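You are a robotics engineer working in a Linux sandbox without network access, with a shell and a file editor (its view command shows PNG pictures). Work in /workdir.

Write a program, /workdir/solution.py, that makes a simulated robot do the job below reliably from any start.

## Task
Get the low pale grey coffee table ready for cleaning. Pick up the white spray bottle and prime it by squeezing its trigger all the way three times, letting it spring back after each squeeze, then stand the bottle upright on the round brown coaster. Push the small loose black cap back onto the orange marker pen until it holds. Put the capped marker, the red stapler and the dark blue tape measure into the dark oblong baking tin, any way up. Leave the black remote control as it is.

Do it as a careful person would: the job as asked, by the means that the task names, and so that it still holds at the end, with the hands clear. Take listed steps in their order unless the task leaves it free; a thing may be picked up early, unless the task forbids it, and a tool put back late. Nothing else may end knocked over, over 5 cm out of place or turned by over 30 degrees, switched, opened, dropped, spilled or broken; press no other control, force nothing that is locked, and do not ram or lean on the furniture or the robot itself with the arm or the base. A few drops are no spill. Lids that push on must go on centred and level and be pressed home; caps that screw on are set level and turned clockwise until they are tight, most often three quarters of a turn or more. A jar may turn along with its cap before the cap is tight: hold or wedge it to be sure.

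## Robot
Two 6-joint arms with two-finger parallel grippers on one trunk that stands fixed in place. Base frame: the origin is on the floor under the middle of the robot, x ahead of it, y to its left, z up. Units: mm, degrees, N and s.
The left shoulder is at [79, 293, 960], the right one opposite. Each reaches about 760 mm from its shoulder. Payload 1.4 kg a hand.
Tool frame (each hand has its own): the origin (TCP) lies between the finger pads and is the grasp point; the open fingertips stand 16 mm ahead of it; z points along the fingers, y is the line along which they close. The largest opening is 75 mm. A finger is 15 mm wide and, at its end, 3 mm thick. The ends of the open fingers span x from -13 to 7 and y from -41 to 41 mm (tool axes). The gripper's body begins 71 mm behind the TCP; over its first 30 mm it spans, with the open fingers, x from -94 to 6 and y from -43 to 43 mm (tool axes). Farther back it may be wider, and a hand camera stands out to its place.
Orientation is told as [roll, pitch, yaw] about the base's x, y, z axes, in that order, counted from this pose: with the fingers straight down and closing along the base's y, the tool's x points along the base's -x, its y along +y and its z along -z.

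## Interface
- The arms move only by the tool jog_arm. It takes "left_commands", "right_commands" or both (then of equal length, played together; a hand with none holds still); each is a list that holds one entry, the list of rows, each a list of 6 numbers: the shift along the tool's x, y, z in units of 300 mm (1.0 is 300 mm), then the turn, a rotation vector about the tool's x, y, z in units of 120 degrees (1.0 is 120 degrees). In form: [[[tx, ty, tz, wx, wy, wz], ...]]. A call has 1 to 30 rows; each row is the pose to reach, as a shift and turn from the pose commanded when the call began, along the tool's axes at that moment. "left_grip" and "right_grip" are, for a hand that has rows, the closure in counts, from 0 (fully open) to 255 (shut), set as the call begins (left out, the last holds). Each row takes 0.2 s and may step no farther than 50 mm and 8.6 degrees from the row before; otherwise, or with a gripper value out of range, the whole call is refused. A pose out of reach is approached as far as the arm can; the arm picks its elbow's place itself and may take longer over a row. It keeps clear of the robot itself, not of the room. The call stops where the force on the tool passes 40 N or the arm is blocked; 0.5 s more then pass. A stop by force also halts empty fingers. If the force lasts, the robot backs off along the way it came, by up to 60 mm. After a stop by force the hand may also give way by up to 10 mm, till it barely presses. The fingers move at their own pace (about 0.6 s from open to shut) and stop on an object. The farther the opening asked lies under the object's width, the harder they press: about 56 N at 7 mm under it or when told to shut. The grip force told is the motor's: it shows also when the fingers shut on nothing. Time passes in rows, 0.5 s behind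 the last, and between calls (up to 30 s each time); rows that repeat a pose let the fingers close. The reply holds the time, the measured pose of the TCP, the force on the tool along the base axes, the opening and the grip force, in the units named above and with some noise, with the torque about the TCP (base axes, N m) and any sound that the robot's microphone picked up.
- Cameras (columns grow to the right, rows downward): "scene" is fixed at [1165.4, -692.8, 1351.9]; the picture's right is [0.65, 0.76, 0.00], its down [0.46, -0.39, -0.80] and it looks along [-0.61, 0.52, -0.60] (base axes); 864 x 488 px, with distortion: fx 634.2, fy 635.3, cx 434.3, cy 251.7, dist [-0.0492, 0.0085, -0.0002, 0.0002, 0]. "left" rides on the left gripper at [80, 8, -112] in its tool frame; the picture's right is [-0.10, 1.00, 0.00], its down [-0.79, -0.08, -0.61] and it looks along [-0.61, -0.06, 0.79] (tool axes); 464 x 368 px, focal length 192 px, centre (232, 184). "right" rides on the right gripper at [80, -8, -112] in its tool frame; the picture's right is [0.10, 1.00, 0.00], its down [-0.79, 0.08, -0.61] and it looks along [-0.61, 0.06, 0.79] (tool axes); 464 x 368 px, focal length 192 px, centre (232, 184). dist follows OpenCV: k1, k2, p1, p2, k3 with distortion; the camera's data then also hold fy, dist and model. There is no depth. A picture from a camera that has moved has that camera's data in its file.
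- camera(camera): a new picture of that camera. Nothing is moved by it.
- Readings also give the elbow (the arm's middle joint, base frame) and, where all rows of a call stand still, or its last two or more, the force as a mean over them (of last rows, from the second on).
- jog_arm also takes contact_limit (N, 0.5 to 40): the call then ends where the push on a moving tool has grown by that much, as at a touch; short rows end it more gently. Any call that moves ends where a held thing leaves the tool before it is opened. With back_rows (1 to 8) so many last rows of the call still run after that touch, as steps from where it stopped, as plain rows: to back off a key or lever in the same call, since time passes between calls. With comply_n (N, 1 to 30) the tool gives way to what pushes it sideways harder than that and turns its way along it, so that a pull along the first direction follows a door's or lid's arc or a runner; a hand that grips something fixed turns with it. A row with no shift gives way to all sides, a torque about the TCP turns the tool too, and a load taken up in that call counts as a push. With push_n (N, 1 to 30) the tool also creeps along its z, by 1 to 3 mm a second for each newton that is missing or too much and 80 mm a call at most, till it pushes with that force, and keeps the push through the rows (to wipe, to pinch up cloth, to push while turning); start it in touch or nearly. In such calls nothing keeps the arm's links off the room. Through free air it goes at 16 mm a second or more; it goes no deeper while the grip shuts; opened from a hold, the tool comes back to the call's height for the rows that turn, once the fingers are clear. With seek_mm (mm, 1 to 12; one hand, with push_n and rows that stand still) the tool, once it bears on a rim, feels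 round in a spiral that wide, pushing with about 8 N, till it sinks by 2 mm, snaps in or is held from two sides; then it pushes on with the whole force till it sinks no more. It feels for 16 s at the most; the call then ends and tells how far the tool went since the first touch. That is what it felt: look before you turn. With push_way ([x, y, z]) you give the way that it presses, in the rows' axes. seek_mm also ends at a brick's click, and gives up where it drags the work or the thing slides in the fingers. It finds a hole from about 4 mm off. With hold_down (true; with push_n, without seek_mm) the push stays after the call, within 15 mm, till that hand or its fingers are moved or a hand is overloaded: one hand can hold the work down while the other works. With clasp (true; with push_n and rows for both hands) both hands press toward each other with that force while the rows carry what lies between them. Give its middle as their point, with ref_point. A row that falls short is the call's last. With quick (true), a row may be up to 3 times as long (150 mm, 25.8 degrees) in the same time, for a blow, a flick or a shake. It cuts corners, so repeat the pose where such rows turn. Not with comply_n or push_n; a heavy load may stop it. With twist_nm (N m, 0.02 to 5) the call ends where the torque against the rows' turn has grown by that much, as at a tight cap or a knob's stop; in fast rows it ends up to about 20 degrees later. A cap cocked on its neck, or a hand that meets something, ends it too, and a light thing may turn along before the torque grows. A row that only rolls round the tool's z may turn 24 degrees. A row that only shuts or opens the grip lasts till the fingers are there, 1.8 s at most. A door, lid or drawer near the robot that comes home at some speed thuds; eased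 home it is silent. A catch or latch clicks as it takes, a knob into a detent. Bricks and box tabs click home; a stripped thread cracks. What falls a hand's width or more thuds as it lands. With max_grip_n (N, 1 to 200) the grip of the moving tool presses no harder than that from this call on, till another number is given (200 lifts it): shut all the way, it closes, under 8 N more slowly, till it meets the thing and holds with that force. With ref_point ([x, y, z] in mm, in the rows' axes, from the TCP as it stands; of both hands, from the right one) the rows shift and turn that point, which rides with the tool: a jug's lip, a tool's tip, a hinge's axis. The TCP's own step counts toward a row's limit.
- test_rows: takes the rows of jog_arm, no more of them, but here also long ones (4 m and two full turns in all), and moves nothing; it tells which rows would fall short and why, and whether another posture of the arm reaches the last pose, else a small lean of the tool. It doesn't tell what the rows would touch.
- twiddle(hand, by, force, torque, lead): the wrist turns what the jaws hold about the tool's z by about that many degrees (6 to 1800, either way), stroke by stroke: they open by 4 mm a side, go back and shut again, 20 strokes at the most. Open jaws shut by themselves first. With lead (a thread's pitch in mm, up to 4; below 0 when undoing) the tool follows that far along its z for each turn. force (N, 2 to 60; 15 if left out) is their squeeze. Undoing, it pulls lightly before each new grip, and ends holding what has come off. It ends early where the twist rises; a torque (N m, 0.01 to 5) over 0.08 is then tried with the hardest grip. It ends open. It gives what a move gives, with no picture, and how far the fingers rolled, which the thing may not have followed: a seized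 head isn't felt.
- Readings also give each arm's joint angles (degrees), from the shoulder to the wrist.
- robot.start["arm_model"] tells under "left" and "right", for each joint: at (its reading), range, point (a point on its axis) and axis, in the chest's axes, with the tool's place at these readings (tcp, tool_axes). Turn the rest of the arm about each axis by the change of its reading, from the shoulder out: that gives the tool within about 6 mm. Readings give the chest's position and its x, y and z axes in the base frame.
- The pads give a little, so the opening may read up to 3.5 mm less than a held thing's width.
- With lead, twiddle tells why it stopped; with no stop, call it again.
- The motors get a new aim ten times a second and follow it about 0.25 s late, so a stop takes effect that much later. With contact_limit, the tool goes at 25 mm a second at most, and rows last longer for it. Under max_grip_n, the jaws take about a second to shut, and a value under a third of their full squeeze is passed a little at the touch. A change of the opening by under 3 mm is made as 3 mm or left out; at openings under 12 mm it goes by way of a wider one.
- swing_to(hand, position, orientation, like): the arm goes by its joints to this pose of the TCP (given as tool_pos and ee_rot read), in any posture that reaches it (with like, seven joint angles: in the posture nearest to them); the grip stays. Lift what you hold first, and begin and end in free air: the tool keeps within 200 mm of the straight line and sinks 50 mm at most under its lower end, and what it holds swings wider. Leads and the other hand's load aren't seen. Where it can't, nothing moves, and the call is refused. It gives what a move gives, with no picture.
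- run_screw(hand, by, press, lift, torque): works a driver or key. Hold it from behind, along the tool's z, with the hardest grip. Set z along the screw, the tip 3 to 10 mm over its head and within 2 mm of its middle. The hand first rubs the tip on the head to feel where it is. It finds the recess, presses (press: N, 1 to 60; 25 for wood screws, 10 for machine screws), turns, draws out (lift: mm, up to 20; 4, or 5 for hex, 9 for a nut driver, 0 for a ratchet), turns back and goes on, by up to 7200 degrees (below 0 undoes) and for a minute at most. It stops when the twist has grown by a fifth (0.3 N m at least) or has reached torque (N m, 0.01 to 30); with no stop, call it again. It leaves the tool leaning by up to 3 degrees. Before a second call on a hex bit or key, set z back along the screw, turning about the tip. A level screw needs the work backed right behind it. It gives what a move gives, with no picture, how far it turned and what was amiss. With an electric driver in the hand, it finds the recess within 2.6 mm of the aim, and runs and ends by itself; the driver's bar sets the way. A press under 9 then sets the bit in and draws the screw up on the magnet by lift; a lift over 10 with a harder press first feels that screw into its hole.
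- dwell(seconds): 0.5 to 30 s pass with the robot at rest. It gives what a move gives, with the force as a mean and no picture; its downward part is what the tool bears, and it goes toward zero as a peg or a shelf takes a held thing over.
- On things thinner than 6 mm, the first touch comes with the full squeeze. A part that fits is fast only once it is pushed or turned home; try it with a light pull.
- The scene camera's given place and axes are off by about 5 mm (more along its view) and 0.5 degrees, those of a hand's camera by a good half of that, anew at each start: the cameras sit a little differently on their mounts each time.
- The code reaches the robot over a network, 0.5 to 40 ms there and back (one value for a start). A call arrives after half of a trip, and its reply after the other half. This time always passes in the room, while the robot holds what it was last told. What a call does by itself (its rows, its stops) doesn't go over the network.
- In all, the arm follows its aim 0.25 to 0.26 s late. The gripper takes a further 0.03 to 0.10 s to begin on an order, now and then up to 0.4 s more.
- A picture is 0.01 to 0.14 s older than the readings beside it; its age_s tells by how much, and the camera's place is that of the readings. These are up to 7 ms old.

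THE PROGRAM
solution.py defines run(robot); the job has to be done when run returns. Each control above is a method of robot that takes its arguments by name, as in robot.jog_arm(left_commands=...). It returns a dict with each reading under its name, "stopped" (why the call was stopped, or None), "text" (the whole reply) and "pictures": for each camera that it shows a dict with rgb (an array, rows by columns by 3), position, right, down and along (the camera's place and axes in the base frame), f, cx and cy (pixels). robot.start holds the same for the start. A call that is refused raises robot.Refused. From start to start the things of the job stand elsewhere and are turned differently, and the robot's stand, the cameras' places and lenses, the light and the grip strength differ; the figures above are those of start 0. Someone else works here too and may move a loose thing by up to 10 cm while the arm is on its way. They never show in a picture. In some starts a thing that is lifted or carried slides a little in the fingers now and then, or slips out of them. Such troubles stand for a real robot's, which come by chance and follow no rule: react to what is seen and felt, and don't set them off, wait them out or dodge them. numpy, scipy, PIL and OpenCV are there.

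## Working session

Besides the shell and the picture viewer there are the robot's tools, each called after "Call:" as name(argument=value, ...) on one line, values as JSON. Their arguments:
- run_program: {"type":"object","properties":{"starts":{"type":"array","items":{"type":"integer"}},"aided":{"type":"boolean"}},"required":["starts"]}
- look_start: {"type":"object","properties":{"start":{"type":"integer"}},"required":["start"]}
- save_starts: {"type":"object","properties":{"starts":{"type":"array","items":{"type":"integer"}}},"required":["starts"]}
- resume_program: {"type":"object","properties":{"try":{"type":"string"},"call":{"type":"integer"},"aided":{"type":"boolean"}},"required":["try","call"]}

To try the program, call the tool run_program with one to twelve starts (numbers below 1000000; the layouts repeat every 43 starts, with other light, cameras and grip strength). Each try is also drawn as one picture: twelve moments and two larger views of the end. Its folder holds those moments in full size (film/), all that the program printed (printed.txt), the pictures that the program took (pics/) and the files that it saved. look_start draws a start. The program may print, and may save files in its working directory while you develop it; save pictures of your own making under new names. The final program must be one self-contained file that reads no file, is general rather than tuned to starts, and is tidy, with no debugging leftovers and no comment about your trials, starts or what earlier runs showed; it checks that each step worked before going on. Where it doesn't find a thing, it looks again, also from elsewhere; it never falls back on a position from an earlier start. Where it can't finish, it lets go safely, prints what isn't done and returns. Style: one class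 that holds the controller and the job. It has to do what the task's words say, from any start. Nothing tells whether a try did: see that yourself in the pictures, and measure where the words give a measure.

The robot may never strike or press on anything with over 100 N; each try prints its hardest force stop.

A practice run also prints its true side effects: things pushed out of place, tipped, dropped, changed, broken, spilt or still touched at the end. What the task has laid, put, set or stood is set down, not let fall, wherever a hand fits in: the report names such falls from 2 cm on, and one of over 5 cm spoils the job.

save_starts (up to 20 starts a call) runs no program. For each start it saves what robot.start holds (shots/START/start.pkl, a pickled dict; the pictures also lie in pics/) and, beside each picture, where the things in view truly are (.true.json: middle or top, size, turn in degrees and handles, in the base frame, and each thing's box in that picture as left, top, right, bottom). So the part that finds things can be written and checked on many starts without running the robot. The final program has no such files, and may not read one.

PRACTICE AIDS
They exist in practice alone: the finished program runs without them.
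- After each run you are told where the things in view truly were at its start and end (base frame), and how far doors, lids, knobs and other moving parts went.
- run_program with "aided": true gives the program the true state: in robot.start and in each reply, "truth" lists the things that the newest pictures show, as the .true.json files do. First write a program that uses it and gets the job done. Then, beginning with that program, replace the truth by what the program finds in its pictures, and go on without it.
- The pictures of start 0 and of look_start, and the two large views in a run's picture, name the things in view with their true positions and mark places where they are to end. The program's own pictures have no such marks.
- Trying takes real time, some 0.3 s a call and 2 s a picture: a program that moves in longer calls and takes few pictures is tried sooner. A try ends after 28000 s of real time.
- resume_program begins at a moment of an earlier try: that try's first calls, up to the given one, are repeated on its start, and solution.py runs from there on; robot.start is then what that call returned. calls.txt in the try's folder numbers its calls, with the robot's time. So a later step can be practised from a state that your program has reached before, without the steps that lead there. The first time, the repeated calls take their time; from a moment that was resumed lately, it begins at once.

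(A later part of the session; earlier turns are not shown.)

```bash
cd /workdir && cat src/d_vision.py && cat off.py
```

```text
# Pictures: the outlines of the shapes are laid on colour maps and fitted to edges.

COLOURS = ["red", "orange", "teal", "blue", "brown", "dark"]
Outline = namedtuple("Outline", "points pixels normals colours depths share")
Fit = namedtuple("Fit", "twist weight pull quality shown surprise")


def make_view(camera, picture):
    """A picture freed from distortion, with one map for each colour."""
    focal = np.array([picture["f"], picture.get("fy", picture["f"])])
    centre = np.array([picture["cx"], picture["cy"]]) - 0.5
    rgb = picture["rgb"].astype(np.float32)
    if "dist" in picture:
        lens = np.array([[focal[0], 0, centre[0]], [0, focal[1], centre[1]], [0, 0, 1]])
        rgb = cv2.undistort(rgb, lens, np.array(picture["dist"], float))
    rgb = cv2.GaussianBlur(rgb, (0, 0), 0.6)
    light = rgb.mean(axis=2)
    logs = np.log(rgb + 8)
    warm, yellow = logs[..., 0] - logs[..., 1], logs[..., 1] - logs[..., 2]
    pale = (abs(warm - 0.06) < 0.15) & (abs(yellow) < 0.12) & (light > 95) & (light < 240)
    if pale.sum() > 500:
        warm, yellow = warm - np.median(warm[pale]), yellow - np.median(yellow[pale])
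    hue = yellow / np.maximum(warm, 0.05)
    dim = -np.log(light + 12) / 0.7
    maps = [ramp(warm, 0.12, 0.4) * ramp(hue, 0.3, 0.15),
            ramp(warm, 0.15, 0.42) * ramp(hue, 0.15, 0.3),
            ramp(-warm, 0.2, 0.5) * ramp(-yellow, 0.35, 0.2),
            ramp(-yellow, 0.12, 0.35),
            ramp(warm + yellow, 0.02, 0.2) * ramp(warm, 0.5, 0.35) * 0.6 + 0.6 * dim,
            dim]
    plain = ramp(np.hypot(warm, yellow), 0.2, 0.1) * ramp(light, 60, 90)
    given = shift(*picture["position"])
    given[:3, :3] = Rotation.from_matrix(
        np.c_[picture["right"], picture["down"], picture["along"]]).as_matrix()
    return SimpleNamespace(camera=camera, given=given, focal=focal, centre=centre, rgb=rgb,
                           maps=np.array(maps, np.float32), pale=plain,
                           size=np.array(light.shape[::-1]))


def project(view, points):
    """The pixels of points given in the camera's axes."""
    return points[..., :2] / np.maximum(points[..., 2:], 1) * view.focal + view.centre


def sample(image, pixels):
    grid = pixels.astype(np.float32)
    return cv2.remap(image, grid[..., 0], grid[..., 1], cv2.INTER_LINEAR,
                     borderMode=cv2.BORDER_REPLICATE)


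def ray_span(part, eye, points, margin):
    """Where the rays from the eye (0) through the points (1) enter and leave a widened part."""
    start = part.planes[:, :3] @ eye + part.planes[:, 3] - margin
    rate = (points - eye) @ part.planes[:, :3].T
    cross = -start / np.where(rate == 0, 1e-9, rate)
    return (np.where(rate < 0, cross, -np.inf).max(axis=1),
            np.where(rate >= 0, cross, np.inf).min(axis=1))


def outline(view, shape, seen, count=90):
    """Samples along the visible outlines of a shape's coloured parts."""
    eye, rims = inverse(seen)[:3, 3], []
    for part in shape:
        points = carry(seen, part.points)
        if part.colour in COLOURS and points[:, 2].min() > 25:
            pixels = project(view, points)
            corners = cv2.convexHull(pixels.astype(np.float32), returnPoints=False)[:, 0]
            corners = np.r_[corners, corners[0]]
            sides = np.diff(pixels[corners], axis=0)
            rims.append((part, corners, sides, np.r_[0, np.linalg.norm(sides, axis=1).cumsum()]))
    step = max(1.5, sum(run[-1] for *_, run in rims) / count)
    found = [(np.zeros((0, 3)), np.zeros((0, 2)), np.zeros(0, int), np.zeros(0))]
    for part, corners, sides, run in rims:
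        along = np.arange(step / 2, run[-1], step)
        points = np.array([np.interp(along, run, c) for c in part.points[corners].T]).T
        normals = unit(sides[np.searchsorted(run, along) - 1] @ [[0, -1], [1, 0]])
        free = np.ones(len(along), bool)
        for other in shape:
            if other is not part:
                enter, leave = ray_span(other, eye, points, 0.4 if other.colour else 1.5)
                free &= (enter > leave) | ((enter > 1) & (other.colour != part.colour))
        rim = project(view, carry(seen, part.points[corners])).astype(np.float32)
        depth = np.clip(0.7 * cv2.contourArea(rim) / run[-1], 1.5, 7)
        found.append((points[free], normals[free],
                      np.full(free.sum(), COLOURS.index(part.colour)), np.full(free.sum(), depth)))
    points, normals, colours, depths = map(np.concatenate, zip(*found))
    share = len(points) * step / max(sum(run[-1] for *_, run in rims), 1)
    return Outline(points, project(view, carry(seen, points)), normals, colours, depths, share)


def look_up(view, maps, layers, pixels):
    x, y = np.moveaxis(np.clip(np.rint(pixels), 0, view.size - 1).astype(int), -1, 0)
    return maps[layers, y, x]


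def best_shift(view, rim, clear, radius, most=13, hopeful=False):
    """The shift in the picture at which an outline has most contrast, and that contrast.

    If hopeful, a strong colour also counts where it may be covered.
    """
    steps = np.linspace(-radius, radius, 2 * int(min(radius / rim.depths.min(), most) + 1) + 1)
    shifts = np.stack(np.meshgrid(steps, steps), axis=-1).reshape(-1, 1, 2)
    pixels, across = rim.pixels + shifts, rim.normals * rim.depths[:, None]
    contrast = (look_up(view, view.maps, rim.colours, pixels - across)
                - look_up(view, view.maps, rim.colours, pixels + across))
    usable = look_up(view, clear[None], 0, pixels)
    usable |= hopeful & (contrast > 0.15) & (rim.colours < COLOURS.index("brown"))
    scores = np.where(usable, np.clip(contrast, -0.3, 0.8), 0.15).mean(axis=1)
    scores -= 0.03 * np.linalg.norm(shifts[:, 0], axis=1) / radius
    return shifts[scores.argmax(), 0], scores.max()


def find_edges(view, rim, reach):
    """How far outside each sample its edge lies, and how plain that edge is."""
    steps = np.arange(-reach - 2, reach + 2.1, 0.5)
    lines = rim.pixels[:, None] + steps[:, None] * rim.normals[:, None]
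    rgb = sample(view.rgb, lines)
    change = rgb[:, :-2] - rgb[:, 2:]
    # Shading on the pen is stronger than its outline, except in hue.
    sharp = np.where(rim.colours[:, None] == COLOURS.index("orange"),
                     np.maximum(change @ [1.5, -1.5, 0], 0), np.linalg.norm(change, axis=2))
    before, here, after = sharp[:, 2:-4], sharp[:, 3:-3], sharp[:, 4:-2]
    colour = np.zeros(lines.shape[:2])
    for layer in np.unique(rim.colours):
        colour[rim.colours == layer] = sample(view.maps[layer], lines[rim.colours == layer])
    plain = ramp(colour[:, :-8] - colour[:, 8:], 0.05, 0.35) * ramp(here, 3, 14)
    steps = steps[4:-4]
    score = plain * np.sqrt(here) * (here >= before) * (here >= after)
    best = np.arange(len(score)), (score / (1 + (steps / reach) ** 2)).argmax(axis=1)
    bend = np.minimum(before[best] - 2 * here[best] + after[best], -1e-6)
    fine = np.clip(0.25 * (before[best] - after[best]) / bend, -0.25, 0.25)
    return steps[best[1]] + fine, plain[best] * (score[best] > 0)


def pixel_rates(view, rim, seen):
    """How fast each sample moves outward with each part of the thing's twist."""
    points = carry(seen, rim.points)
    flat = rim.normals * view.focal / points[:, 2:]
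    rates = np.c_[flat, -(flat * points[:, :2]).sum(axis=1) / points[:, 2]] @ seen[:3, :3]
    return np.c_[np.cross(rim.points, rates) * RAD, rates]


def fit_shape(view, shape, expected, spread, clear, name=None):
    """Fits a shape to a picture, from a pose with the given covariance.

    The picture's own evidence on the twist is returned as an information
    matrix (weight) and vector (pull). None if too little of the thing shows,
    or if it is too small for how roughly its place is known.
    """
    rim = outline(view, shape, expected)
    if len(rim.points) < 12:
        return None
    rates = pixel_rates(view, rim, expected)
    radius = 2 + 2.5 * np.sqrt((rates @ spread * rates).sum(axis=1).max())
    if radius > 14 * rim.depths.max():
        return None
    moved = rim.normals @ best_shift(view, rim, clear, radius, hopeful=True)[0]
    twist = spread @ np.linalg.solve(np.eye(6) + rates.T @ rates @ spread / 50, rates.T @ moved / 50)
    shape, roughness = EDGES.get(name, shape), ROUGHNESS.get(name, 0.4)
    slop = np.diag(np.r_[[0.3] * 3, [roughness] * 3] ** 2)
    for reach in np.maximum(rim.depths.max() * np.array([1.6, 1.2, 0.8, 0.5, 0]), 2).round():
        seen = expected @ from_twist(twist)
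        rim = outline(view, shape, seen)
        usable = look_up(view, clear[None], 0, rim.pixels)
        if usable.sum() < 8:
            return None
        shown = usable.mean() * min(rim.share / 0.38, 1) ** 2
        rim = Outline(*(field[usable] for field in rim[:-1]), rim.share)
        offsets, plain = find_edges(view, rim, reach)
        rates = np.c_[pixel_rates(view, rim, seen), np.ones(len(plain))]
        wanted, misses = offsets + rates[:, :6] @ twist, offsets
        scale = 0.5 + roughness * view.focal[0] / seen[2, 3]
        for scale in np.maximum(scale, np.multiply(reach, (0.7, 0.5, 0.35))):
            weights = plain / (1 + (misses / scale) ** 2) ** 2 / scale**2
            both = rates.T * weights @ np.c_[rates, wanted]
            # The seventh unknown is how much blur widens the whole outline.
            both = both[:6] - np.outer(both[:6, 6], both[6]) / (both[6, 6] + 1 / 0.25**2)
            both = np.linalg.solve(np.eye(6) + both[:, :6] @ slop, both)
            weight, pull = both[:, :6], both[:, 7]
            loose = np.linalg.solve(np.eye(6) + weight @ spread, pull)
            twist = spread @ loose
            misses = wanted - rates[:, :6] @ (twist + slop @ loose)
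    quality = np.mean(plain * (abs(misses) < 1.3 * scale))
    return Fit(twist, weight, pull, quality, shown, loose @ twist)


def is_sound(fit, least_shown=0.3):
    """Whether a fit can be trusted; the less of a thing shows, the better it has to be."""
    return bool(fit and fit.shown >= least_shown and fit.quality > 0.8 - 0.25 * fit.shown
                and fit.surprise < 20)


def clear_of(view, covers):
    """The pixels outside the parts (in the camera's axes), each widened by its margin."""
    hidden = np.ones(view.size[::-1], np.uint8)
    hidden[3:-3, 3:-3] = 0
    for part, margin in covers:
        front, behind = part.points[part.points[:, 2] > 15], part.points[part.points[:, 2] <= 15]
        if len(front):
            share = (front[:, None, 2:] - 15) / (front[:, None, 2:] - behind[:, 2:])
            cuts = (front[:, None] + share * (behind - front[:, None])).reshape(-1, 3)
            hull = cv2.convexHull(np.rint(project(view, np.vstack([front, cuts]))).astype(np.int32))
            width = 2 * (1.5 + margin * view.focal[0] / max(part.centre[2], 100))
            cv2.fillConvexPoly(hidden, hull, 1)
            cv2.polylines(hidden, [hull], True, 1, int(width))
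    return hidden == 0


def blobs(view, eye, part, clear, near, within):
    """The likeliest places (x, y) of a part: blobs of its colour and size, at its height."""
    cell = 4
    grid = np.stack(np.meshgrid(np.arange(100, 840, cell), np.arange(-720, 720, cell),
                                [part.centre[2]]), axis=-1)[:, :, 0]
    seen = carry(inverse(eye), grid)
    pixels = np.clip(project(view, seen), -10, 2000)
    usable = sample(clear.astype(np.float32), pixels) * (seen[..., 2] > 40).astype(np.float32)
    colour = sample(view.maps[COLOURS.index(part.colour)], pixels)
    pale = sample(view.pale, pixels)
    colour = np.tanh(1.3 * (colour - np.sum(colour * pale * usable) / (np.sum(pale * usable) + 1)))
    size = 0.25 * np.sqrt(np.ptp(part.points[:, :2], axis=0).prod()) / cell
    inner = (cv2.GaussianBlur(colour * usable, (0, 0), size)
             / np.maximum(cv2.GaussianBlur(usable, (0, 0), size), 1e-4))
    inner[(usable < 0.5) | (np.linalg.norm(grid[..., :2] - near, axis=2) > within)] = -np.inf
    peaks = np.argwhere((inner == maximum_filter(inner, int(3 * size) + 5)) & (inner > -np.inf))
    round_it = np.rint(peaks[:, None] + ring(0, 1.15 * part.radius / cell + 1)[:, :2]).astype(int)
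    round_it = tuple(np.moveaxis(np.clip(round_it, 0, np.array(inner.shape) - 1), -1, 0))
    share = usable[round_it] / (usable[round_it].sum(axis=1, keepdims=True) + 4)
    scores = (np.clip(inner[tuple(peaks.T)][:, None] - colour[round_it], -0.5, 1) * share).sum(axis=1)
    if part.centre[2] < TABLE + 100:
        scores *= ramp((pale[round_it] * share).sum(axis=1), 0.15, 0.6)
    return [grid[(*peaks[i],)][:2] for i in np.argsort(-scores) if scores[i] > 0.04]


def on_table(name, pose, slide, spin):
    """The covariance of a thing that may slide on the table, and spin about its main part."""
    hub = carry(pose, main_part(name).centre)
    rates = lever(shift(*hub[:2], TABLE), pose)
    return rates * np.array([0.2, 0.2, spin, slide, slide, 0.3]) ** 2 @ rates.T


def in_hand(pose):
    """The covariance of a thing that may slide and pivot between the fingers."""
    rates = lever(np.eye(4), pose)
    return rates * np.array([1, 5, 1.5, 3, 0.4, 3]) ** 2 @ rates.T


def likeness(view, name, expected, fit, clear):
    """How much (0 to 1) a fitted outline looks like a thing."""
    seen = expected @ from_twist(fit.twist)
    rim = outline(view, SHAPES[name], seen)
    if not len(rim.points):
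        return 0
    return 0.5 * fit.quality + 0.65 * best_shift(view, rim, clear, 0.3)[1]


def support(name, pose, spread, sights):
    """How much some sights (a view, its camera's pose, its clear pixels) speak for a pose."""
    total = 0
    for view, eye, clear in sights:
        fit = fit_shape(view, SHAPES[name], inverse(eye) @ pose, spread, clear, name)
        if fit and fit.shown > 0.4:
            total += fit.shown * (likeness(view, name, inverse(eye) @ pose, fit, clear) - 0.6)
    return total


def shows_blue(view, rim):
    middle = rim.pixels.mean(axis=0)
    inside = middle + np.multiply.outer(np.arange(0, 1, 0.1), rim.pixels - middle)
    return (look_up(view, view.maps, COLOURS.index("blue"), inside) > 0.4).mean() > 0.015


def search(view, eye, clear, name, rests, near, within):
    """How well (0 to 1) and where a thing that rests in one of the given ways fits a picture."""
    shape, back, guesses = SHAPES[name], inverse(eye), []
    for rest in rests:
        main = placed(rest, [main_part(name)])[0]
        stands_round = name in ("cap", "coaster") and abs(rest[2, 2]) > 0.9
        for place in blobs(view, eye, main, clear, near, within)[:16 if stands_round else 3]:
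            for yaw in range(0, 1 if stands_round else 360, 15):
                pose = shift(*place) @ turn(Z, yaw) @ shift(*-main.centre[:2]) @ rest
                rim = outline(view, shape, back @ pose, 40)
                if len(rim.points) >= 12:
                    rates = pixel_rates(view, rim, back @ pose)
                    radius = 2 + 0.3 * np.ptp(rim.pixels, axis=0).max() / (1 + (name == "bottle"))
                    moved, contrast = best_shift(view, rim, clear, radius, 5)
                    spread = on_table(name, pose, 100, 0.1)
                    twist = spread @ np.linalg.solve(np.eye(6) + rates.T @ rates @ spread,
                                                     rates.T @ rim.normals @ moved)
                    guesses.append((contrast, pose @ from_twist(twist)))
    found = [(0, None)]
    for _, pose in sorted(guesses, key=lambda guess: -guess[0])[:8]:
        spread = on_table(name, pose, 6, 8) + np.diag([1, 1, 1, 4, 4, 4])
        fit = fit_shape(view, shape, back @ pose, spread, clear, name)
        if fit and fit.shown > 0.5:
            score, pose = likeness(view, name, back @ pose, fit, clear), pose @ from_twist(fit.twist)
            if score and (name != "tape" or shows_blue(view, outline(view, shape, back @ pose))):
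                found.append((score, settled(name, pose)))
    return max(found, key=lambda entry: entry[0])


from dev import *
class Fake:
    Refused=KeyError
    def __init__(s,n): s.start=pickle.load(open(f'/workdir/shots/{n}/start.pkl','rb'))
def setjoints(j,hand,q):
    s=-SIDE[hand];j.reply=dict(j.reply);j.reply[hand+'_joint angles']=[s*q[0],q[1],0,q[2],q[3],s*q[4]+90,s*q[5]]
def world(n):
    j=Job(Fake(n));T=true_poses(n)
    for k,p in T.items(): j.register(k,settled(k,p),on_table(k,p,1,1))
    for h in SIDE: setjoints(j,h,parked(h))
    j.field=ConvexHull([p[:2,3] for p in T.values()]).equations
    return j
def load(run,n):
    st,cam,raw=pickle.load(open(glob.glob(f'/workdir/runs/{run}*')[0]+'/ov/%03d.pkl'%n,'rb'));raw['rgb']=cv2.imdecode(raw['rgb'],1)
    j=Job.__new__(Job);j.__dict__.update(st);v=make_view(cam,raw);v.raw=raw;return j,v
def shots(run):
    d=glob.glob(f'/workdir/runs/{run}*')[0];S=[]
    for r,c,raw in pickle.load(open(d+'/shots.pkl','rb')):
        v=make_view(c['camera'],raw);v.raw=raw;S.append((r,v))
    n=int(d.split('start')[-1]);return n,Job(Fake(n)),S
from sheet import sheet
def rest_at(j,h,aim):
    a=j.arms[h];q=aim
    for _ in range(3):
        L=j.links(h,q);b=yielding(L,carry(L[6],carry(j.things[a.held].pose,80*Z*(a.held=='bottle'))),WEIGHTS.get(a.held,0)*Z) if a.held and a.way.any() else 0
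        q=aim-friction(L)*a.way-b
    return q
class Halt(BaseException): pass
class Dry:
    """follows commands exactly; stops at a picture"""
    Refused=KeyError;n=0
    def __init__(s,j): s.j=j
    def test_rows(s,**k): return {'text':''}
    def camera(s,**k): raise Halt
    def dwell(s,**k): return s.j.reply
    def swing_to(s,**k): return s.j.reply
    def jog_arm(s,**k):
        j=s.j;old=j.reply
        for h in SIDE:
            if h+'_commands' in k:
                r=np.array(k[h+'_commands'][0][-1]);P=j.arms[h].command@from_twist(np.r_[r[3:]*120,r[:3]*300]);setjoints(j,h,rest_at(j,h,joints_for(h,P)))
            if h+'_grip' in k: j.reply=dict(j.reply);j.reply[h+'_width']=max(75*(1-k[h+'_grip']/255),j.arms[h].width if j.arms[h].held else 0)
        new=dict(j.reply,stopped=None,text='');j.reply=old;return new
def dry(run,n):
    if isinstance(n,str): j=Job.__new__(Job);j.__dict__.update(pickle.load(open(glob.glob(f'/workdir/runs/{run}*')[0]+f'/{n}.state','rb')))
    else: j,v=load(run,n);j.study(v)
    j.robot=Dry(j);return j
def explain(j,hand,q):
    L=j.links(hand,q);arm=arm_shape(L,j.opening(hand))[1:]+placed(L[6],j.load(hand))
    o={'trunk':TRUNK,'arm':arm_shape(j.links(OTHER[hand]),j.opening(OTHER[hand]))}|{n:j.solids(n) for n,t in j.things.items() if t.holder!=hand}
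    return {k:round(gap(arm,p)) for k,p in o.items() if gap(arm,p)<60},'low',round(lowest(arm)-TABLE),'leeway',round(j.leeway({hand:q}))
def spy():
    old=Job.route
    def route(s,hand,goal,m,level):
        r=old(s,hand,goal,m,level)
        if not r and m<15 and level: LOG('NOLEVEL')
        if not r and m<15 and not level: LOG("NOPATH",hand,s.joints(hand).round(),explain(s,hand,s.joints(hand)),goal.round(),explain(s,hand,goal))
        return r
    Job.route=route
```

```bash
cd /workdir && cat src/f_motion.py
```

```text
    # Moving the arms.

    def readings_for(self, hand, poses):
        """The joint readings at which a tool is truly at one or many poses."""
        return joints_for(hand, inverse(self.trunk()) @ poses) - self.bias(hand)

    def solve(self, hand, pose, excess=0):
        """The joint readings for a pose; None if it is out of reach."""
        joints = self.readings_for(hand, pose)
        return joints if np.all((LOWEST - excess <= joints) & (joints <= HIGHEST + excess)) else None

    def solids(self, name, pose=None):
        pose = self.pose(name) if pose is None else pose
        return placed(pose, TIN_WALLS if name == "tin" else SHAPES[name])

    def obstacles(self, *without):
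        """The trunk, and the arms and things but for those named and what they hold."""
        parts = list(TRUNK)
        for hand in SIDE.keys() - without:
            parts += arm_shape(self.links(hand), self.opening(hand))
        for name, thing in self.things.items():
            if name not in without and thing.holder not in without:
                parts += self.solids(name)
        for name, pose in self.packed.items():
            parts += self.solids(name, self.pose("tin") @ pose)
        return parts

    def load(self, hand):
        """The parts that a hand carries, in its own axes."""
        return [part for name, thing in self.things.items() if thing.holder == hand
                for part in self.solids(name, thing.pose)]

    def room(self, hand, joints, opening, obstacles, load=(), credit=8):
        """How far an arm and its load stay from the obstacles and the table.

        Fingers and load may go down to the table; they count as higher by a credit.
        """
        links = self.links(hand, joints)
        arm, load = arm_shape(links, opening)[1:], placed(links[6], load)
        heights = np.array([part.points[:, 2].min() - TABLE for part in arm + load])
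        heights[len(arm) - 6:] += credit
        return min(gap(arm + load, obstacles), heights.min())

    def leeway(self, aims):
        """How far apart the robot's controller takes the arms to be at commanded joints."""
        shapes = {hand: arm_shape(link_poses(hand, aims[hand] if hand in aims else self.aim(hand)),
                                  self.opening(hand)) for hand in SIDE}
        return min(gap(*shapes.values()), *(gap(shapes[hand][1:], TRUNK) for hand in aims))

    def mishap(self, hand, what, joints=None):
        """Returns the error for a mishap, and has later plans avoid the arm's posture."""
        self.arms[hand].mishaps.append(self.joints(hand) if joints is None else joints)
        return RuntimeError(what)

    def aim(self, hand):
        return joints_for(hand, self.arms[hand].command)

    def send(self, commands, **options):
        """Plays lists of commanded poses, one for each moving hand; returns any stop."""
        rows = {}
        for hand, poses in commands.items():
            back = inverse(self.arms[hand].command)
            twists = np.array([to_twist(back @ pose) for pose in poses])
            rows[hand + "_commands"] = [np.c_[twists[:, 3:] / 300, twists[:, :3] / 120].tolist()]
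        if max(np.abs(row).max() for row in rows.values()) > 0.03:
            verdict = self.robot.test_rows(**rows)["text"]
            if "would fall short" in verdict:
                LOG(verdict[:600])  #DEV
                raise self.mishap(hand, "the arm can't follow its path", joints_for(hand, poses[-1]))
        self.note(self.robot.jog_arm(**rows, **options))
        stopped = self.reply["stopped"] or ("out of reach" in self.reply["text"] and "out of reach")
        for hand, poses in commands.items():
            arm = self.arms[hand]
            arm.command = tool_reading(self.reply, hand) if stopped else poses[-1]
            arm.adrift = arm.adrift or bool(stopped)
        if stopped: LOG('STOP', stopped, [l for l in self.reply['text'].split('\n') if 'reach' in l])  #DEV
        self.check_holds()
        return stopped

    def drive(self, hand, path, pace, **options):
        """Takes an arm along a path of joint readings, pace mm a row; returns any stop.

        The command leads the path by the joints' friction, by the load and by
        the sag that was left after the last move.
        """
        arm, aims = self.arms[hand], []
        middle = carry(self.things[arm.held].pose, 80 * Z * (arm.held == "bottle")) if arm.held else 0 * Z
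        for before, joints in zip(path, path[1:]):
            arm.way = np.where(abs(joints - before) > 0.08, np.sign(joints - before), arm.way)
            links = self.links(hand, joints)
            weight = WEIGHTS.get(arm.held, 0) * Z
            bearing = yielding(links, carry(links[6], middle), weight)
            aims.append(joints + arm.sag + bearing + friction(links) * arm.way)
        poses = paced([arm.command] + [tool_at(hand, aim) for aim in aims], pace)
        poses.append(poses[-1])
        turned = sum(angle for _, angle in map(apart, poses, poses[1:]))
        for chunk in np.array_split(poses, int(max(len(poses) / 30.5, turned / 130)) + 1):
            stopped = self.send({hand: chunk}, **options)
            if stopped:
                arm.way = np.zeros(6)
                return stopped
        print(json.dumps([hand,arm.held,*[x.tolist() for x in (path[0],path[-1],aims[-1],self.joints(hand),arm.way,yielding(links, carry(links[6], middle), Z))],self.reply['t']]),file=open('drive.txt','a'))  #DEV
        arm.sag = np.clip(arm.sag + 0.65 * (path[-1] - self.joints(hand)), -MOST_SAG, MOST_SAG)
        return None

    def line(self, hand, goal, pace=20, **options):
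        """Takes a tool straight to a pose; returns any stop."""
        path = [self.solve(hand, pose, 3) for pose in between(self.tool(hand), goal, 10)]
        if any(joints is None for joints in path):
            raise self.mishap(hand, "a pose is out of reach")
        return self.drive(hand, [self.joints(hand)] + path, pace, **options)

    def glide(self, hand, goal, pace=20, within=np.inf):
        """Takes a tool straight through free air, and corrects it till it is near enough."""
        allowed = within + WEIGHTS.get(self.arms[hand].held, 0)
        for _ in range(4):
            stopped = self.line(hand, goal, pace)
            distance, angle = apart(self.tool(hand), goal)
            LOG('glide', hand, round(distance,1), round(angle,1))  #DEV
            if stopped or distance > allowed + 12 or (distance < within and angle < within / 2):
                break
        if stopped or distance > allowed + 6:
            raise self.mishap(hand, "the arm met something")

    def relax(self, hand):
        """Commands an arm to where it is, so that it neither bears nor presses."""
        arm = self.arms[hand]
        arm.sag = arm.way = np.zeros(6)
        self.send({hand: paced([arm.command, tool_at(hand, self.joints(hand))], 15)[-30:]})

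    def route(self, hand, goal, margin, level):
        """A path of joint readings that keeps a margin from everything, or None.

        Near its ends the path may be as close to things as the ends are. A level
        path keeps the load upright, and close over the table where it can.
        """
        start, obstacles, load = self.joints(hand), self.obstacles(hand), self.load(hand)

        def room(joints):
            return min(self.room(hand, joints, self.opening(hand), obstacles, load),
                       self.leeway({hand: joints}) + 15)

        ends = [(joints, room(joints)) for joints in (start, goal)]

        def spare(joints):
            return -1 if joints is None else room(joints) - min(
                margin, *(free - 4 + margin / 160 * travel(end, joints) for end, free in ends))

        def leg(i, j):
            if level:
                return [self.solve(hand, pose, 2) for pose in between(tools[i], tools[j], 12)]
            return np.linspace(stops[i], stops[j], int(travel(stops[i], stops[j]) / 12) + 2)[1:]

        def is_free(postures):
            checked, free = postures[0], 0
            for joints in postures:
                if joints is None or travel(checked, joints) > free:
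                    checked, free = joints, spare(joints)
                    if free < 0:
                        return False
            return True

        stops = [start, goal] + [stop for stop in self.waypoints(hand, goal, level) if spare(stop) > 0]
        tools = self.links(hand, np.array(stops))[6]
        heights = (tools @ self.things["bottle"].pose)[:, 2, 3] - TABLE if level else np.zeros(len(stops))
        queue, paths = [(0, 0, 0)], {}
        while queue and 1 not in paths:
            cost, before, i = heapq.heappop(queue)
            if i in paths or (i and not is_free(leg(before, i))):
                continue
            paths[i] = [*paths[before], *leg(before, i)] if i else [start]
            for j, stop in enumerate(stops):
                length = travel(stops[i], stop) * max(1, (heights[i] + heights[j]) / 2 / CARRY_HEIGHTS[0])
                detour = length + travel(stop, goal) - travel(stops[i], goal)
                heapq.heappush(queue, (cost + detour + 25 * (j != 1), i, j))
        return paths.get(1)

    def waypoints(self, hand, goal, level):
        """Joint readings that a path to a goal might go by; None for those out of reach."""
        start = self.joints(hand)
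        poses = [pose for tool in self.links(hand, np.array([start, goal]))[6] for way in (40, 90, 160)
                 for pose in (shift(z=way) @ tool, tool @ shift(z=-way))]
        for centre in [start, goal, (start + goal) / 2, parked(hand)] * 9:
            joints = np.clip(centre + self.random.normal([0, -15, 5, 0, 0, 0], 18), LOWEST, HIGHEST)
            poses.append(self.links(hand, joints)[6])
        if level:
            grip = self.hold(hand).pose
            poses = [shift(*bottle[:2, 3], TABLE + height) @ turn(Z, heading(bottle[:2, 0])) @ grip
                     for bottle in poses @ inverse(grip) for height in CARRY_HEIGHTS]
        return [self.solve(hand, pose) for pose in poses]

    def move(self, hand, goal):
        """Takes an arm through free air to a pose, or to given joint readings."""
        arm = self.arms[hand]
        goal = self.solve(hand, goal, 2) if goal.ndim == 2 else goal
        if goal is None:
            raise RuntimeError("a pose is out of reach")
        if arm.adrift and self.room(hand, self.joints(hand), self.opening(hand),
                                    self.obstacles(hand), self.load(hand)) > 20:
            self.anchor(hand)
        ways = [(22, True), (14, True)] * (arm.held == "bottle") + [(28, False), (20, False), (10, False)]
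        path = next(filter(None, (self.route(hand, goal, *way) for way in ways)), None)
        if not path:
            raise self.mishap(hand, "no free path", goal)
        if self.drive(hand, path, 28 if arm.held else 42):
            raise RuntimeError("the arm met something")

    def anchor(self, hand):
        """Makes the robot's commanded pose, vague after a stop, the one on record."""
        arm = self.arms[hand]
        angles = Rotation.from_matrix((arm.command @ FINGERS_DOWN)[:3, :3]).as_euler("xyz", degrees=True)
        try:
            self.note(self.robot.swing_to(
                hand=hand, position=arm.command[:3, 3].tolist(), orientation=angles.tolist(),
                like=list(self.reply[hand + "_joint angles"])))
            arm.adrift = False
        except self.robot.Refused as refusal:
            LOG('anchor refused', refusal)  #DEV
            arm.adrift = True

    def park(self, hand):
        if travel(self.joints(hand), parked(hand)) > 60:
            self.move(hand, parked(hand))

    def outlying(self, places):
        """How far places (x, y) are outside the field where things may be laid."""
        return np.maximum((places @ self.field[:, :2].T + self.field[:, 2]).max(axis=1), 0)

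    def make_way(self, hand, goal, margin=60):
        """Takes an arm out of the other's way to given joint readings. A load stays over the table."""
        if not self.arms[hand].held or goal is None:
            return self.park(hand)
        other, tool, load = OTHER[hand], self.tool(hand), self.load(hand)
        obstacles = self.obstacles(hand)
        swept = [part for joints in np.linspace(self.joints(other), goal, 4)
                 for part in arm_shape(self.links(other, joints), 75)]
        places = box(range(280, 560, 40), range(-480, 481, 40), (TABLE + 110, TABLE + 190, TABLE + 290))
        poses = np.array([shift(*place - tool[:3, 3]) @ spun(tool, spin)
                          for place in places for spin in (-60, -30, 0, 30, 60)])
        postures = self.readings_for(hand, poses)
        costs = strain(hand, postures) + self.outlying(poses[:, :2, 3]) / 30

        def judge(joints):
            parts = arm_shape(self.links(hand, joints), 14) + placed(self.links(hand, joints)[6], load)
            free = gap(parts, swept, margin) >= margin and self.room(hand, joints, 14, obstacles, load) > 35
            return 0 if free else np.inf

        cost, joints = cheapest([(cost + travel(self.joints(hand), joints) / 300, joints)
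                                 for cost, joints in zip(costs, postures) if cost < np.inf], judge, 1000, 1)[:2]
        return self.move(hand, joints if cost < np.inf else parked(hand))

    def set_grip(self, hand, opening, force=200):
        counts = int(np.clip(round(255 * (1 - opening / 75)), 0, 255))
        self.send({hand: [self.arms[hand].command] * 2}, max_grip_n=force, **{hand + "_grip": counts})

    def wait(self, seconds):
        self.note(self.robot.dwell(seconds=seconds))
        self.check_holds()

    def check_holds(self):
        """Raises if a thing has left the fingers; it is then sought under the hand."""
        for hand, arm in self.arms.items():
            if arm.held and self.opening(hand) < arm.width - 5:
                name = arm.held
                self.let_go(hand, 60)
                self.things[name].lost = True
                raise RuntimeError(f"the {name} slipped from the fingers")

    def let_go(self, hand, doubt):
        """Notes that what a hand held now rests on the table."""
        arm = self.arms[hand]
        pose = settled(arm.held, self.pose(arm.held))
        if arm.held == "bottle" and np.linalg.norm((pose - self.pose("coaster"))[:2, 3]) < 30:
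            pose = shift(z=6) @ pose
        self.register(arm.held, pose, on_table(arm.held, pose, doubt, doubt))
        arm.held, arm.sag = None, np.zeros(6)

    # Looking.

    def picture(self, camera):
        return make_view(camera, self.robot.camera(camera=camera)["pictures"][camera])

    def look(self, camera):
        """Takes a picture and returns the names of the things seen in it."""
        view = self.picture(camera)
        seen = self.study(view)
        SHOW(self, view)  #DEV
        return seen

    def survey(self):
        """Looks over the table with all cameras, to find the things and the robot's errors."""
        for hand in SIDE:
            self.anchor(hand)
            self.set_grip(hand, 75)
            self.glide(hand, shift(z=max(10, 830 - self.tool(hand)[2, 3])) @ self.tool(hand), 40)
            self.park(hand)
        shots = [(self.reply, self.picture("scene"))]
        for hand, side in SIDE.items():
            for x, y, yaw, tilt, roll in SURVEY:
                self.move(hand, aimed((x, y * side, 820), yaw * side, tilt, roll * side))
                shots.append((self.reply, self.picture(hand)))
            self.park(hand)
        SAVE('shots', shots)  #DEV
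        self.digest(shots)
        if len(self.things) < 4:
            raise RuntimeError("too few things show on the table")
        self.chart_table(shots)

    def chart_table(self, shots):
        """Notes the field where things may be laid: among the things, and on bare
        table between the arms, well away from its edges."""
        now, votes = self.reply, 0
        grid = np.stack(np.meshgrid(np.arange(100, 700, 10), np.arange(-400, 400, 10),
                                    [TABLE]), axis=-1)[:, :, 0]
        for self.reply, view in shots:
            seen = carry(inverse(self.eye(view.camera)), grid)
            pixels = np.clip(project(view, seen), -10, 2000)
            usable = look_up(view, self.clear_view(view, "tin")[None], 0, pixels) & (seen[..., 2] > 40)
            votes = votes + usable * (sample(view.pale, pixels) - 0.6)
        self.reply = now
        bare = grid[minimum_filter(votes, 17, mode="constant") > 0]
        SAVE('votes', votes)  #DEV
        self.field = ConvexHull([*bare[:, :2], *(self.pose(name)[:2, 3] for name in self.things)]).equations

    def digest(self, shots):
        """Goes over the survey's pictures three times, each time from better guesses."""
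        now = self.reply
        for wanted in (PLAIN_THINGS, PLAIN_THINGS, ()):
            if not wanted:
                for name in PLAIN_THINGS + FAINT_THINGS:
                    self.elect(name, shots)
            self.spread += 0.1 * self.prior
            for name, thing in self.things.items():
                self.register(name, thing.pose, on_table(name, thing.pose, 6, 3))
            for reply, view in shots:
                self.note(reply)
                if view.camera in SIDE:
                    self.match_fingers(view)
                self.study(view, 0)
                for name in wanted:
                    if name not in self.things:
                        self.seek(view, name, np.inf)
                if not wanted: SHOW(self, view)  #DEV
            LOG('sightings', {n: t.sightings for n, t in self.things.items()})  #DEV
            if wanted:
                self.things = {name: thing for name, thing in self.things.items() if thing.sightings > 1}
        self.note(now)

    def elect(self, name, shots):
        """Of the poses that single pictures suggest for a thing, takes the best supported."""
        poses, sights = [self.things.pop(name).pose] if name in self.things else [], []
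        for self.reply, view in shots:
            sights.append(self.sight(view, name))
            score, pose = search(*sights[-1], name, RESTS[name][:1], 0, np.inf)
            if score > 0.62 and all(np.max(apart(pose, known)) > 8 for known in poses):
                poses.append(pose)
        slop = np.diag([0.5, 0.5, 0.5, 2, 2, 2])
        votes = [support(name, pose, on_table(name, pose, 3.5, 2) + slop, sights) for pose in poses]
        LOG('elect', name, [(round(v,2), *p[:2,3].round(), round(heading(p[:2,0]+p[:2,2]))) for v,p in zip(votes,poses)])  #DEV
        if max(votes, default=0) > 0.2:
            pose = poses[np.argmax(votes)]
            self.register(name, pose, on_table(name, pose, 6, 3))

    def viewpoints(self, hand, name):
        """Tool poses to look for a thing from: first on its last place, then on all the table."""
        poses = [aimed((x, y * SIDE[hand], 820), yaw * SIDE[hand], tilt, roll * SIDE[hand])
                 for x, y, yaw, tilt, roll in SURVEY]
        if name in self.things:
            place = self.pose(name)[:3, 3]
            yaw = heading(place - arm_base(hand))
            near = [aimed(place, yaw + swing, tilt) @ shift(x=-50, z=-back)
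                    for swing in (0, 35, -35) for back, tilt in ((170, 10), (200, 35), (330, 25))]
            near = [pose for pose in near if np.isfinite(self.reach(hand, pose)[0]) and self.room(
                hand, self.readings_for(hand, pose), 75, self.obstacles(hand)) > 45 and (
                name != "bottle" or pose[2, 3] > TABLE + 300)]
            poses = near[::2][:3] + poses
        return poses

    def find(self, name):
        """Looks for a thing that isn't where it was, from more and more places."""
        def shows(camera):
            view = self.picture(camera)
            found = name in self.study(view) or self.seek(view, name, np.inf)
            SHOW(self, view, 'find ' + name)  #DEV
            return found

        if name in self.things:
            self.things[name].sought = True
            self.wait(1.5)
        self.withdraw()
        if shows("scene"):
            return
        place = self.pose(name)[:3, 3] if name in self.things else np.zeros(3)
        for hand in sorted(SIDE, key=lambda hand: np.linalg.norm(place - arm_base(hand))):
            if not self.arms[hand].held:
                self.set_grip(hand, 75)
                for pose in self.viewpoints(hand, name):
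                    self.make_way(OTHER[hand], self.solve(hand, pose))
                    self.move(hand, pose)
                    if shows(hand):
                        return
                self.park(hand)
                if shows("scene"):
                    return
        raise RuntimeError(f"the {name} can't be found")

    def locate(self, *names):
        """Finds those of the named things whose place isn't known."""
        for name in names:
            if name not in self.things or self.things[name].lost:
                self.find(name)
```

Call:
save_starts(starts=[43,44,45,47,49,52,53,54,55,56])

```text
shots/43: start.pkl, pics/000_scene.true.json, pics/000_right.true.json, pics/000_left.true.json
shots/44: start.pkl, pics/000_scene.true.json, pics/000_right.true.json, pics/000_left.true.json
shots/45: start.pkl, pics/000_scene.true.json, pics/000_right.true.json, pics/000_left.true.json
shots/47: start.pkl, pics/000_scene.true.json, pics/000_right.true.json, pics/000_left.true.json
shots/49: start.pkl, pics/000_scene.true.json, pics/000_right.true.json, pics/000_left.true.json
shots/52: start.pkl, pics/000_scene.true.json, pics/000_right.true.json, pics/000_left.true.json
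shots/53: start.pkl, pics/000_scene.true.json, pics/000_right.true.json, pics/000_left.true.json
shots/54: start.pkl, pics/000_scene.true.json, pics/000_right.true.json, pics/000_left.true.json
shots/55: start.pkl, pics/000_scene.true.json, pics/000_right.true.json, pics/000_left.true.json
shots/56: start.pkl, pics/000_scene.true.json, pics/000_right.true.json, pics/000_left.true.json
```

```bash
cd /workdir && cat dev.py | head -60; cat src/k_job.py; cat src/c_shapes.py; ls runs | wc -l; ls runs/*/shots.pkl | wc -l; grep -n "" runs/036*start54/printed.txt | head -80
```

```text
import sys,pickle,json,os,glob,time
VERBOSE=[0]
def LOG(*a):
    if VERBOSE[0]: print(*a)
def SHOW(*a): pass
def SAVE(*a): pass
def source(): return ''.join(open(f).read() for f in sorted(glob.glob('/workdir/src/*.py')))
open(f'/tmp/all{os.getpid()}.py','w').write(source());exec(compile(source(),f'/tmp/all{os.getpid()}.py','exec'))
np.set_printoptions(precision=2,suppress=True,linewidth=170,legacy='1.25')
exec(open('/workdir/devtools.py').read())

    # The job.

    def withdraw(self):
        """Draws the hands back from whatever they were at."""
        if {arm.held for arm in self.arms.values()} == {"pen", "cap"}:
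            aside, away = self.seating()
            if aside < 30 and away < 50:
                self.draw_cap_back(60)
        for hand, arm in sorted(self.arms.items(), key=lambda entry: entry[1].held is not None):
            tool, obstacles, load = self.tool(hand), self.obstacles(hand), self.load(hand)

            def room(pose):
                joints = self.solve(hand, pose, 3)
                return -np.inf if joints is None else min(
                    20, self.room(hand, joints, self.opening(hand), obstacles, load))

            goal = max([shift(z=way) @ tool if arm.held else tool @ shift(z=-way)
                        for way in (0, 25, 50, 75, 100)], key=room)
            if apart(tool, goal)[0] > 1:
                arm.sag = np.zeros(6)
                self.line(hand, goal, 10)

    def look_about(self):
        """Finds out anew where things are. One that is sought in vain is not sought again unless needed."""
        self.look("scene")
        for name, thing in list(self.things.items()):
            if thing.lost and not thing.sought:
                self.find(name)

    def attempt(self, step, tries=ATTEMPTS):
        """Does a step, looking about and starting it anew after any mishap."""
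        for mishaps in range(tries):
            for action in [self.withdraw, self.look_about] * (mishaps > 0) + [step]:
                try:
                    action()
                    if action is step:
                        return True
                except Exception as trouble:
                    self.troubles.append(str(trouble))
                    LOG('TROUBLE', trouble if isinstance(trouble, RuntimeError) else 'BUG ' + repr(trouble), [(f.name,f.lineno) for f in traceback.extract_tb(trouble.__traceback__)[1:]])  #DEV
        return False

    def clear_hands(self):
        self.withdraw()
        for hand in SIDE:
            self.park(hand)

    def check_bottle(self):
        """Makes sure that the bottle still stands on the coaster."""
        self.clear_hands()
        self.look("scene")
        self.stand_bottle()

    def perform(self, step):
        """Does a step; if that fails for good, it leaves the hands empty and returns False."""
        done = self.attempt(step)
        if not done and not self.attempt(self.empty_hands, 4):
            self.attempt(self.sink_loads, 2)
        return done

    def run(self):
        steps = {"prime the bottle": self.prime_bottle,
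                 "stand the bottle on the coaster": self.stand_bottle,
                 "cap the pen": self.cap_pen,
                 "put the marker in the tin": lambda: self.stow("marker"),
                 "put the stapler in the tin": lambda: self.stow("stapler"),
                 "put the tape measure in the tin": lambda: self.stow("tape"),
                 "leave the bottle on the coaster": self.check_bottle}
        undone = list(steps)
        if self.attempt(self.survey):
            for title, step in steps.items():
                CHECK(self, title.split()[0] + title.split()[2])  #DEV
                if self.perform(step):
                    undone.remove(title)
        self.attempt(self.clear_hands)
        if self.troubles:
            print("Mishaps:", "; ".join(dict.fromkeys(self.troubles)))
        print("Not done: " + "; ".join(undone) if undone else "The job is done.")


def run(robot):
    Job(robot).run()
# Shapes are lists of convex parts. A standing thing has its origin under its
# middle; the pen and the cap have theirs in the middle, with z toward the tip.

Part = namedtuple("Part", "colour points planes centre radius")


def solid(colour, *point_sets):
    points = np.vstack(point_sets)
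    hull = ConvexHull(points)
    centre = (points.min(axis=0) + points.max(axis=0)) / 2
    return Part(colour, points[hull.vertices], np.unique(hull.equations.round(3), axis=0),
                centre, np.linalg.norm(points - centre, axis=1).max())


def ring(z, long, wide=None, corner=None, x=0):
    """A level circle, or a rectangle with round corners, by its half sizes."""
    wide = wide or long
    corner = corner or wide
    angles = np.arange(7.5, 360, 15) * RAD
    cos, sin = np.cos(angles), np.sin(angles)
    return np.c_[x + np.sign(cos) * (long - corner) + corner * cos,
                 np.sign(sin) * (wide - corner) + corner * sin, z + 0 * cos]


def slab(half, *profile):
    """A profile in the x-z plane, drawn out to both sides."""
    return np.array([(x, y, z) for x, z in profile for y in (-half, half)], float)


def box(xs, ys, zs):
    return np.array(list(itertools.product(xs, ys, zs)), float)


def placed(pose, shape):
    """A shape carried to a pose."""
    back = inverse(pose)
    return [Part(part.colour, carry(pose, part.points), part.planes @ back,
                 carry(pose, part.centre), part.radius) for part in shape]


def parting(a, b):
    """A lower bound of the distance between two parts, by Gilbert's descent."""
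    way, best = a.points.mean(axis=0) - b.points.mean(axis=0), -np.inf
    for _ in range(14):
        nearest = a.points[(a.points @ way).argmin()] - b.points[(b.points @ way).argmax()]
        best = max(best, nearest @ way / np.sqrt(way @ way + 1e-9))
        step = nearest - way
        way = way + step * min(max(-way @ step / (step @ step + 1e-9), 0), 1)
    return best


def gap(these, those, most=60.0):
    """A lower bound of the distance between two shapes, negative where they overlap."""
    if not those:
        return most
    rough = np.linalg.norm(np.array([a.centre for a in these])[:, None]
                           - [b.centre for b in those], axis=2)
    rough -= np.add.outer([a.radius for a in these], [b.radius for b in those])
    for i, j in zip(*np.nonzero(rough < most)):
        a, b, bound = these[i], those[j], rough[i, j]
        for one, other in ((a, b), (b, a)):
            if bound < most:
                heights = (one.points @ other.planes[:, :3].T).min(axis=0) + other.planes[:, 3]
                bound = max(bound, heights.max())
        if -25 < bound < min(most, 14):
            bound = max(bound, parting(a, b))
        most = min(most, bound)
    return most


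TABLE = 452
SHAPES = {
    "tin": [solid("dark", ring(0, 104.6, 44.7, 6), ring(67.5, 119.1, 58.6, 12)),
            solid("dark", ring(67.5, 125, 65.2, 17.6), ring(69.5, 125, 65.2, 17.6))],
    "coaster": [solid("brown", ring(0, 48), ring(6, 48))],
    "bottle": [
        solid("teal", ring(208.7, 16.1, x=2), ring(226, 16.1, x=2)),
        solid("teal", ring(226, 10.3, x=2), ring(239, 10.3, x=2)),
        solid("teal", box((-55.5, -44.1), (-7.4, 7.4), (252.3, 266.9))),
        solid("teal", slab(6.4, (-37.7, 247), (-30.5, 245), (-44.1, 220.9), (-38.2, 220.9))),
        solid("teal", slab(6.4, (-44.1, 220.9), (-38.2, 220.9), (-41.4, 201.3), (-37.1, 201.3))),
        solid(None, slab(12.5, (-43, 249), (-43, 270), (24, 268), (34, 260), (38, 246),
                         (16, 238), (-10, 240))),
        solid(None, slab(12.5, (16, 238), (38, 246), (42, 232), (37, 226))),
        solid(None, ring(178, 13, x=2), ring(207, 13, x=2)),
        solid(None, ring(0, 54, 29, x=2), ring(100, 54, 29, x=2), ring(130, 41, 25, x=2),
              ring(178, 14, x=2))],
    "stapler": [
        solid("dark", ring(0, 74.3, 18.5, 11.9), ring(6.6, 74.3, 18.5, 11.9)),
        solid("red", slab(15.7, (-70.6, 46.1), (-70.2, 51), (69.4, 27.2), (69.5, 36.4)),
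              slab(17.8, (-39.4, 44.2), (-39.2, 52.8), (21.1, 35.8), (19.7, 46.2)),
              slab(11.1, (-66.1, 56.4), (-30, 59), (10, 55.3), (45.4, 47.4), (65.1, 39.2))),
        solid(None, box((36, 66), (-14, 14), (8, 28))),
        solid(None, slab(9, (-70, 32), (-70, 45), (36, 20), (36, 32)))],
    "pen": [solid("orange", ring(-61.9, 6.8), ring(41.6, 6.8)),
            solid("orange", ring(41.6, 4.85), ring(53.1, 4.85)),
            solid(None, ring(53.1, 1.8), ring(62, 1.5))],
    "tape": [solid("dark", slab(15, (-27.3, 0.6), (-35.7, 9.6), (-36.1, 32.3), (-31.1, 50.3),
                                (-18.1, 62.4), (0, 67.2), (16.6, 63.6), (28.3, 53),
                                (33.9, 30.6), (35.5, 1.3)))],
    "remote": [solid("dark", ring(1, 22.5, 85, 5), ring(17, 22.5, 85, 5))],
    "cap": [solid("dark", ring(-15.5, 7), ring(15.5, 7))],
}
MOUTH = 43.5  # where the cap's mouth sits on the pen
SHAPES["marker"] = [SHAPES["pen"][0], *placed(shift(z=MOUTH + 15.5), SHAPES["cap"])]
PEN_TIP = [solid("orange", ring(5, 6.8), ring(41.6, 6.8)), *SHAPES["pen"][1:],
           solid(None, ring(-61.9, 6.8), ring(5, 6.8))]
TIN_WALLS = ([solid(None, side * box((-105, 105), (43, 45), (0,)),
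                    side * box((-125, 125), (57.5, 65.2), (69.5,)))
              for side in ([1, 1, 1], [1, -1, 1])]
             + [solid(None, side * box((103, 105), (-45, 45), (0,)),
                      side * box((118, 125), (-65, 65), (69.5,)))
                for side in ([1, 1, 1], [-1, 1, 1])])
# The tin's foot fades into its shadow, so only the edge of its mouth is fitted.
EDGES = {"tin": [solid("dark", ring(69, 119, 59, 12), ring(69.5, 119, 59, 12))]}
WEIGHTS = {"bottle": 8, "stapler": 2.4, "tape": 2.2}  # N
SYMMETRY = {"tin": 180, "remote": 180, "coaster": 5}
ROUGHNESS = {"tin": 1.2, "tape": 1.0, "stapler": 0.8, "remote": 0.7, "pen": 0.25, "cap": 0.25,
             "marker": 0.25}

# The ways a thing can rest on the table, the usual one first.

UPRIGHT = shift(z=TABLE)
RESTS = {name: [UPRIGHT] for name in SHAPES}
RESTS["pen"] = RESTS["marker"] = [shift(z=TABLE + 6.8) @ turn(Y, 90)]
RESTS["cap"] = [shift(z=TABLE + 15.5), shift(z=TABLE + 7) @ turn(Y, 90)]
for _name, _half in (("bottle", 29), ("stapler", 18), ("tape", 16)):
    RESTS[_name] += [shift(z=TABLE + _half) @ turn(X, angle) for angle in (90, -90)]


def main_part(name):
    return SHAPES[name][1 if name == "stapler" else 0]


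def way_of_resting(name, pose):
    return int(np.argmax([rest[2, :3] @ pose[2, :3] for rest in RESTS[name]]))


def settled(name, pose):
    """The resting pose nearest to a pose."""
    if name == "cap" and pose[2, 2] < -0.7:
        pose = pose @ turn(X, 180)
    if name in ("pen", "cap", "marker") and abs(pose[2, 2]) < 0.7:
        pose = pose @ turn(Z, heading(-pose[2, :2]))
    rest = RESTS[name][way_of_resting(name, pose)]
    spin = pose[:3, :3] @ rest[:3, :3].T
    yaw = heading([spin[0, 0] + spin[1, 1], spin[1, 0] - spin[0, 1]])
    return shift(*pose[:2, 3]) @ turn(Z, yaw) @ rest


# The robot: parts in the axes of the link that carries them; 6 is the tool.

TRUNK = [solid(None, box((-90, 150), (-440, 440), (830, 915))),
         solid(None, box((-90, 90), (-90, 90), (0, 830)))]
ARM = {1: [solid(None, box((-42, 42), (-50, 50), (30, 305)))],
       2: [solid(None, box((-95, 0), (-42, 42), (0, 60)), box((-92, -28), (-38, 38), (275,)))],
       3: [solid(None, box((-90, 32), (-36, 36), (20, 106)))],
       6: [solid(None, ring(-190, 31, x=-44), ring(-101, 31, x=-44)),
           solid(None, box((-94, 6), (-43, 43), (-101, -63))),
           solid(None, box((-14, 80), (-14, 14), (-130, -116))),
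           solid(None, slab(22, (72, -117), (88, -104), (107, -127), (92, -141)))]}
FINGER_LEVELS = [(16, -7, 7, 3), (-10, -25, 7.5, 7), (-38, -46, 8, 15.5), (-53, -72, 8, 21),
                 (-71, -94, 8, 24)]
FINGER_RINGS = [box((back, front), (0, thick), (z,)) for z, back, front, thick in FINGER_LEVELS]
FINGER = [solid("dark", *FINGER_RINGS[:2]), solid(None, *FINGER_RINGS[1:3]),
          solid(None, *FINGER_RINGS[2:])]
MIRROR = np.diag([1.0, -1, 1, 1])


def fingers(opening):
    return (placed(shift(y=opening / 2), FINGER)
            + placed(shift(y=-opening / 2) @ MIRROR, FINGER))


def arm_shape(links, opening):
    """The parts of an arm: those behind the wrist first, the fingers last."""
    return ([part for link, parts in ARM.items() for part in placed(links[link], parts)]
            + placed(links[6], fingers(opening)))


103
77
1:Mishaps: too few things show on the table
2:Not done: prime the bottle; stand the bottle on the coaster; cap the pen; put the marker in the tin; put the stapler in the tin; put the tape measure in the tin; leave the bottle on the coaster
```

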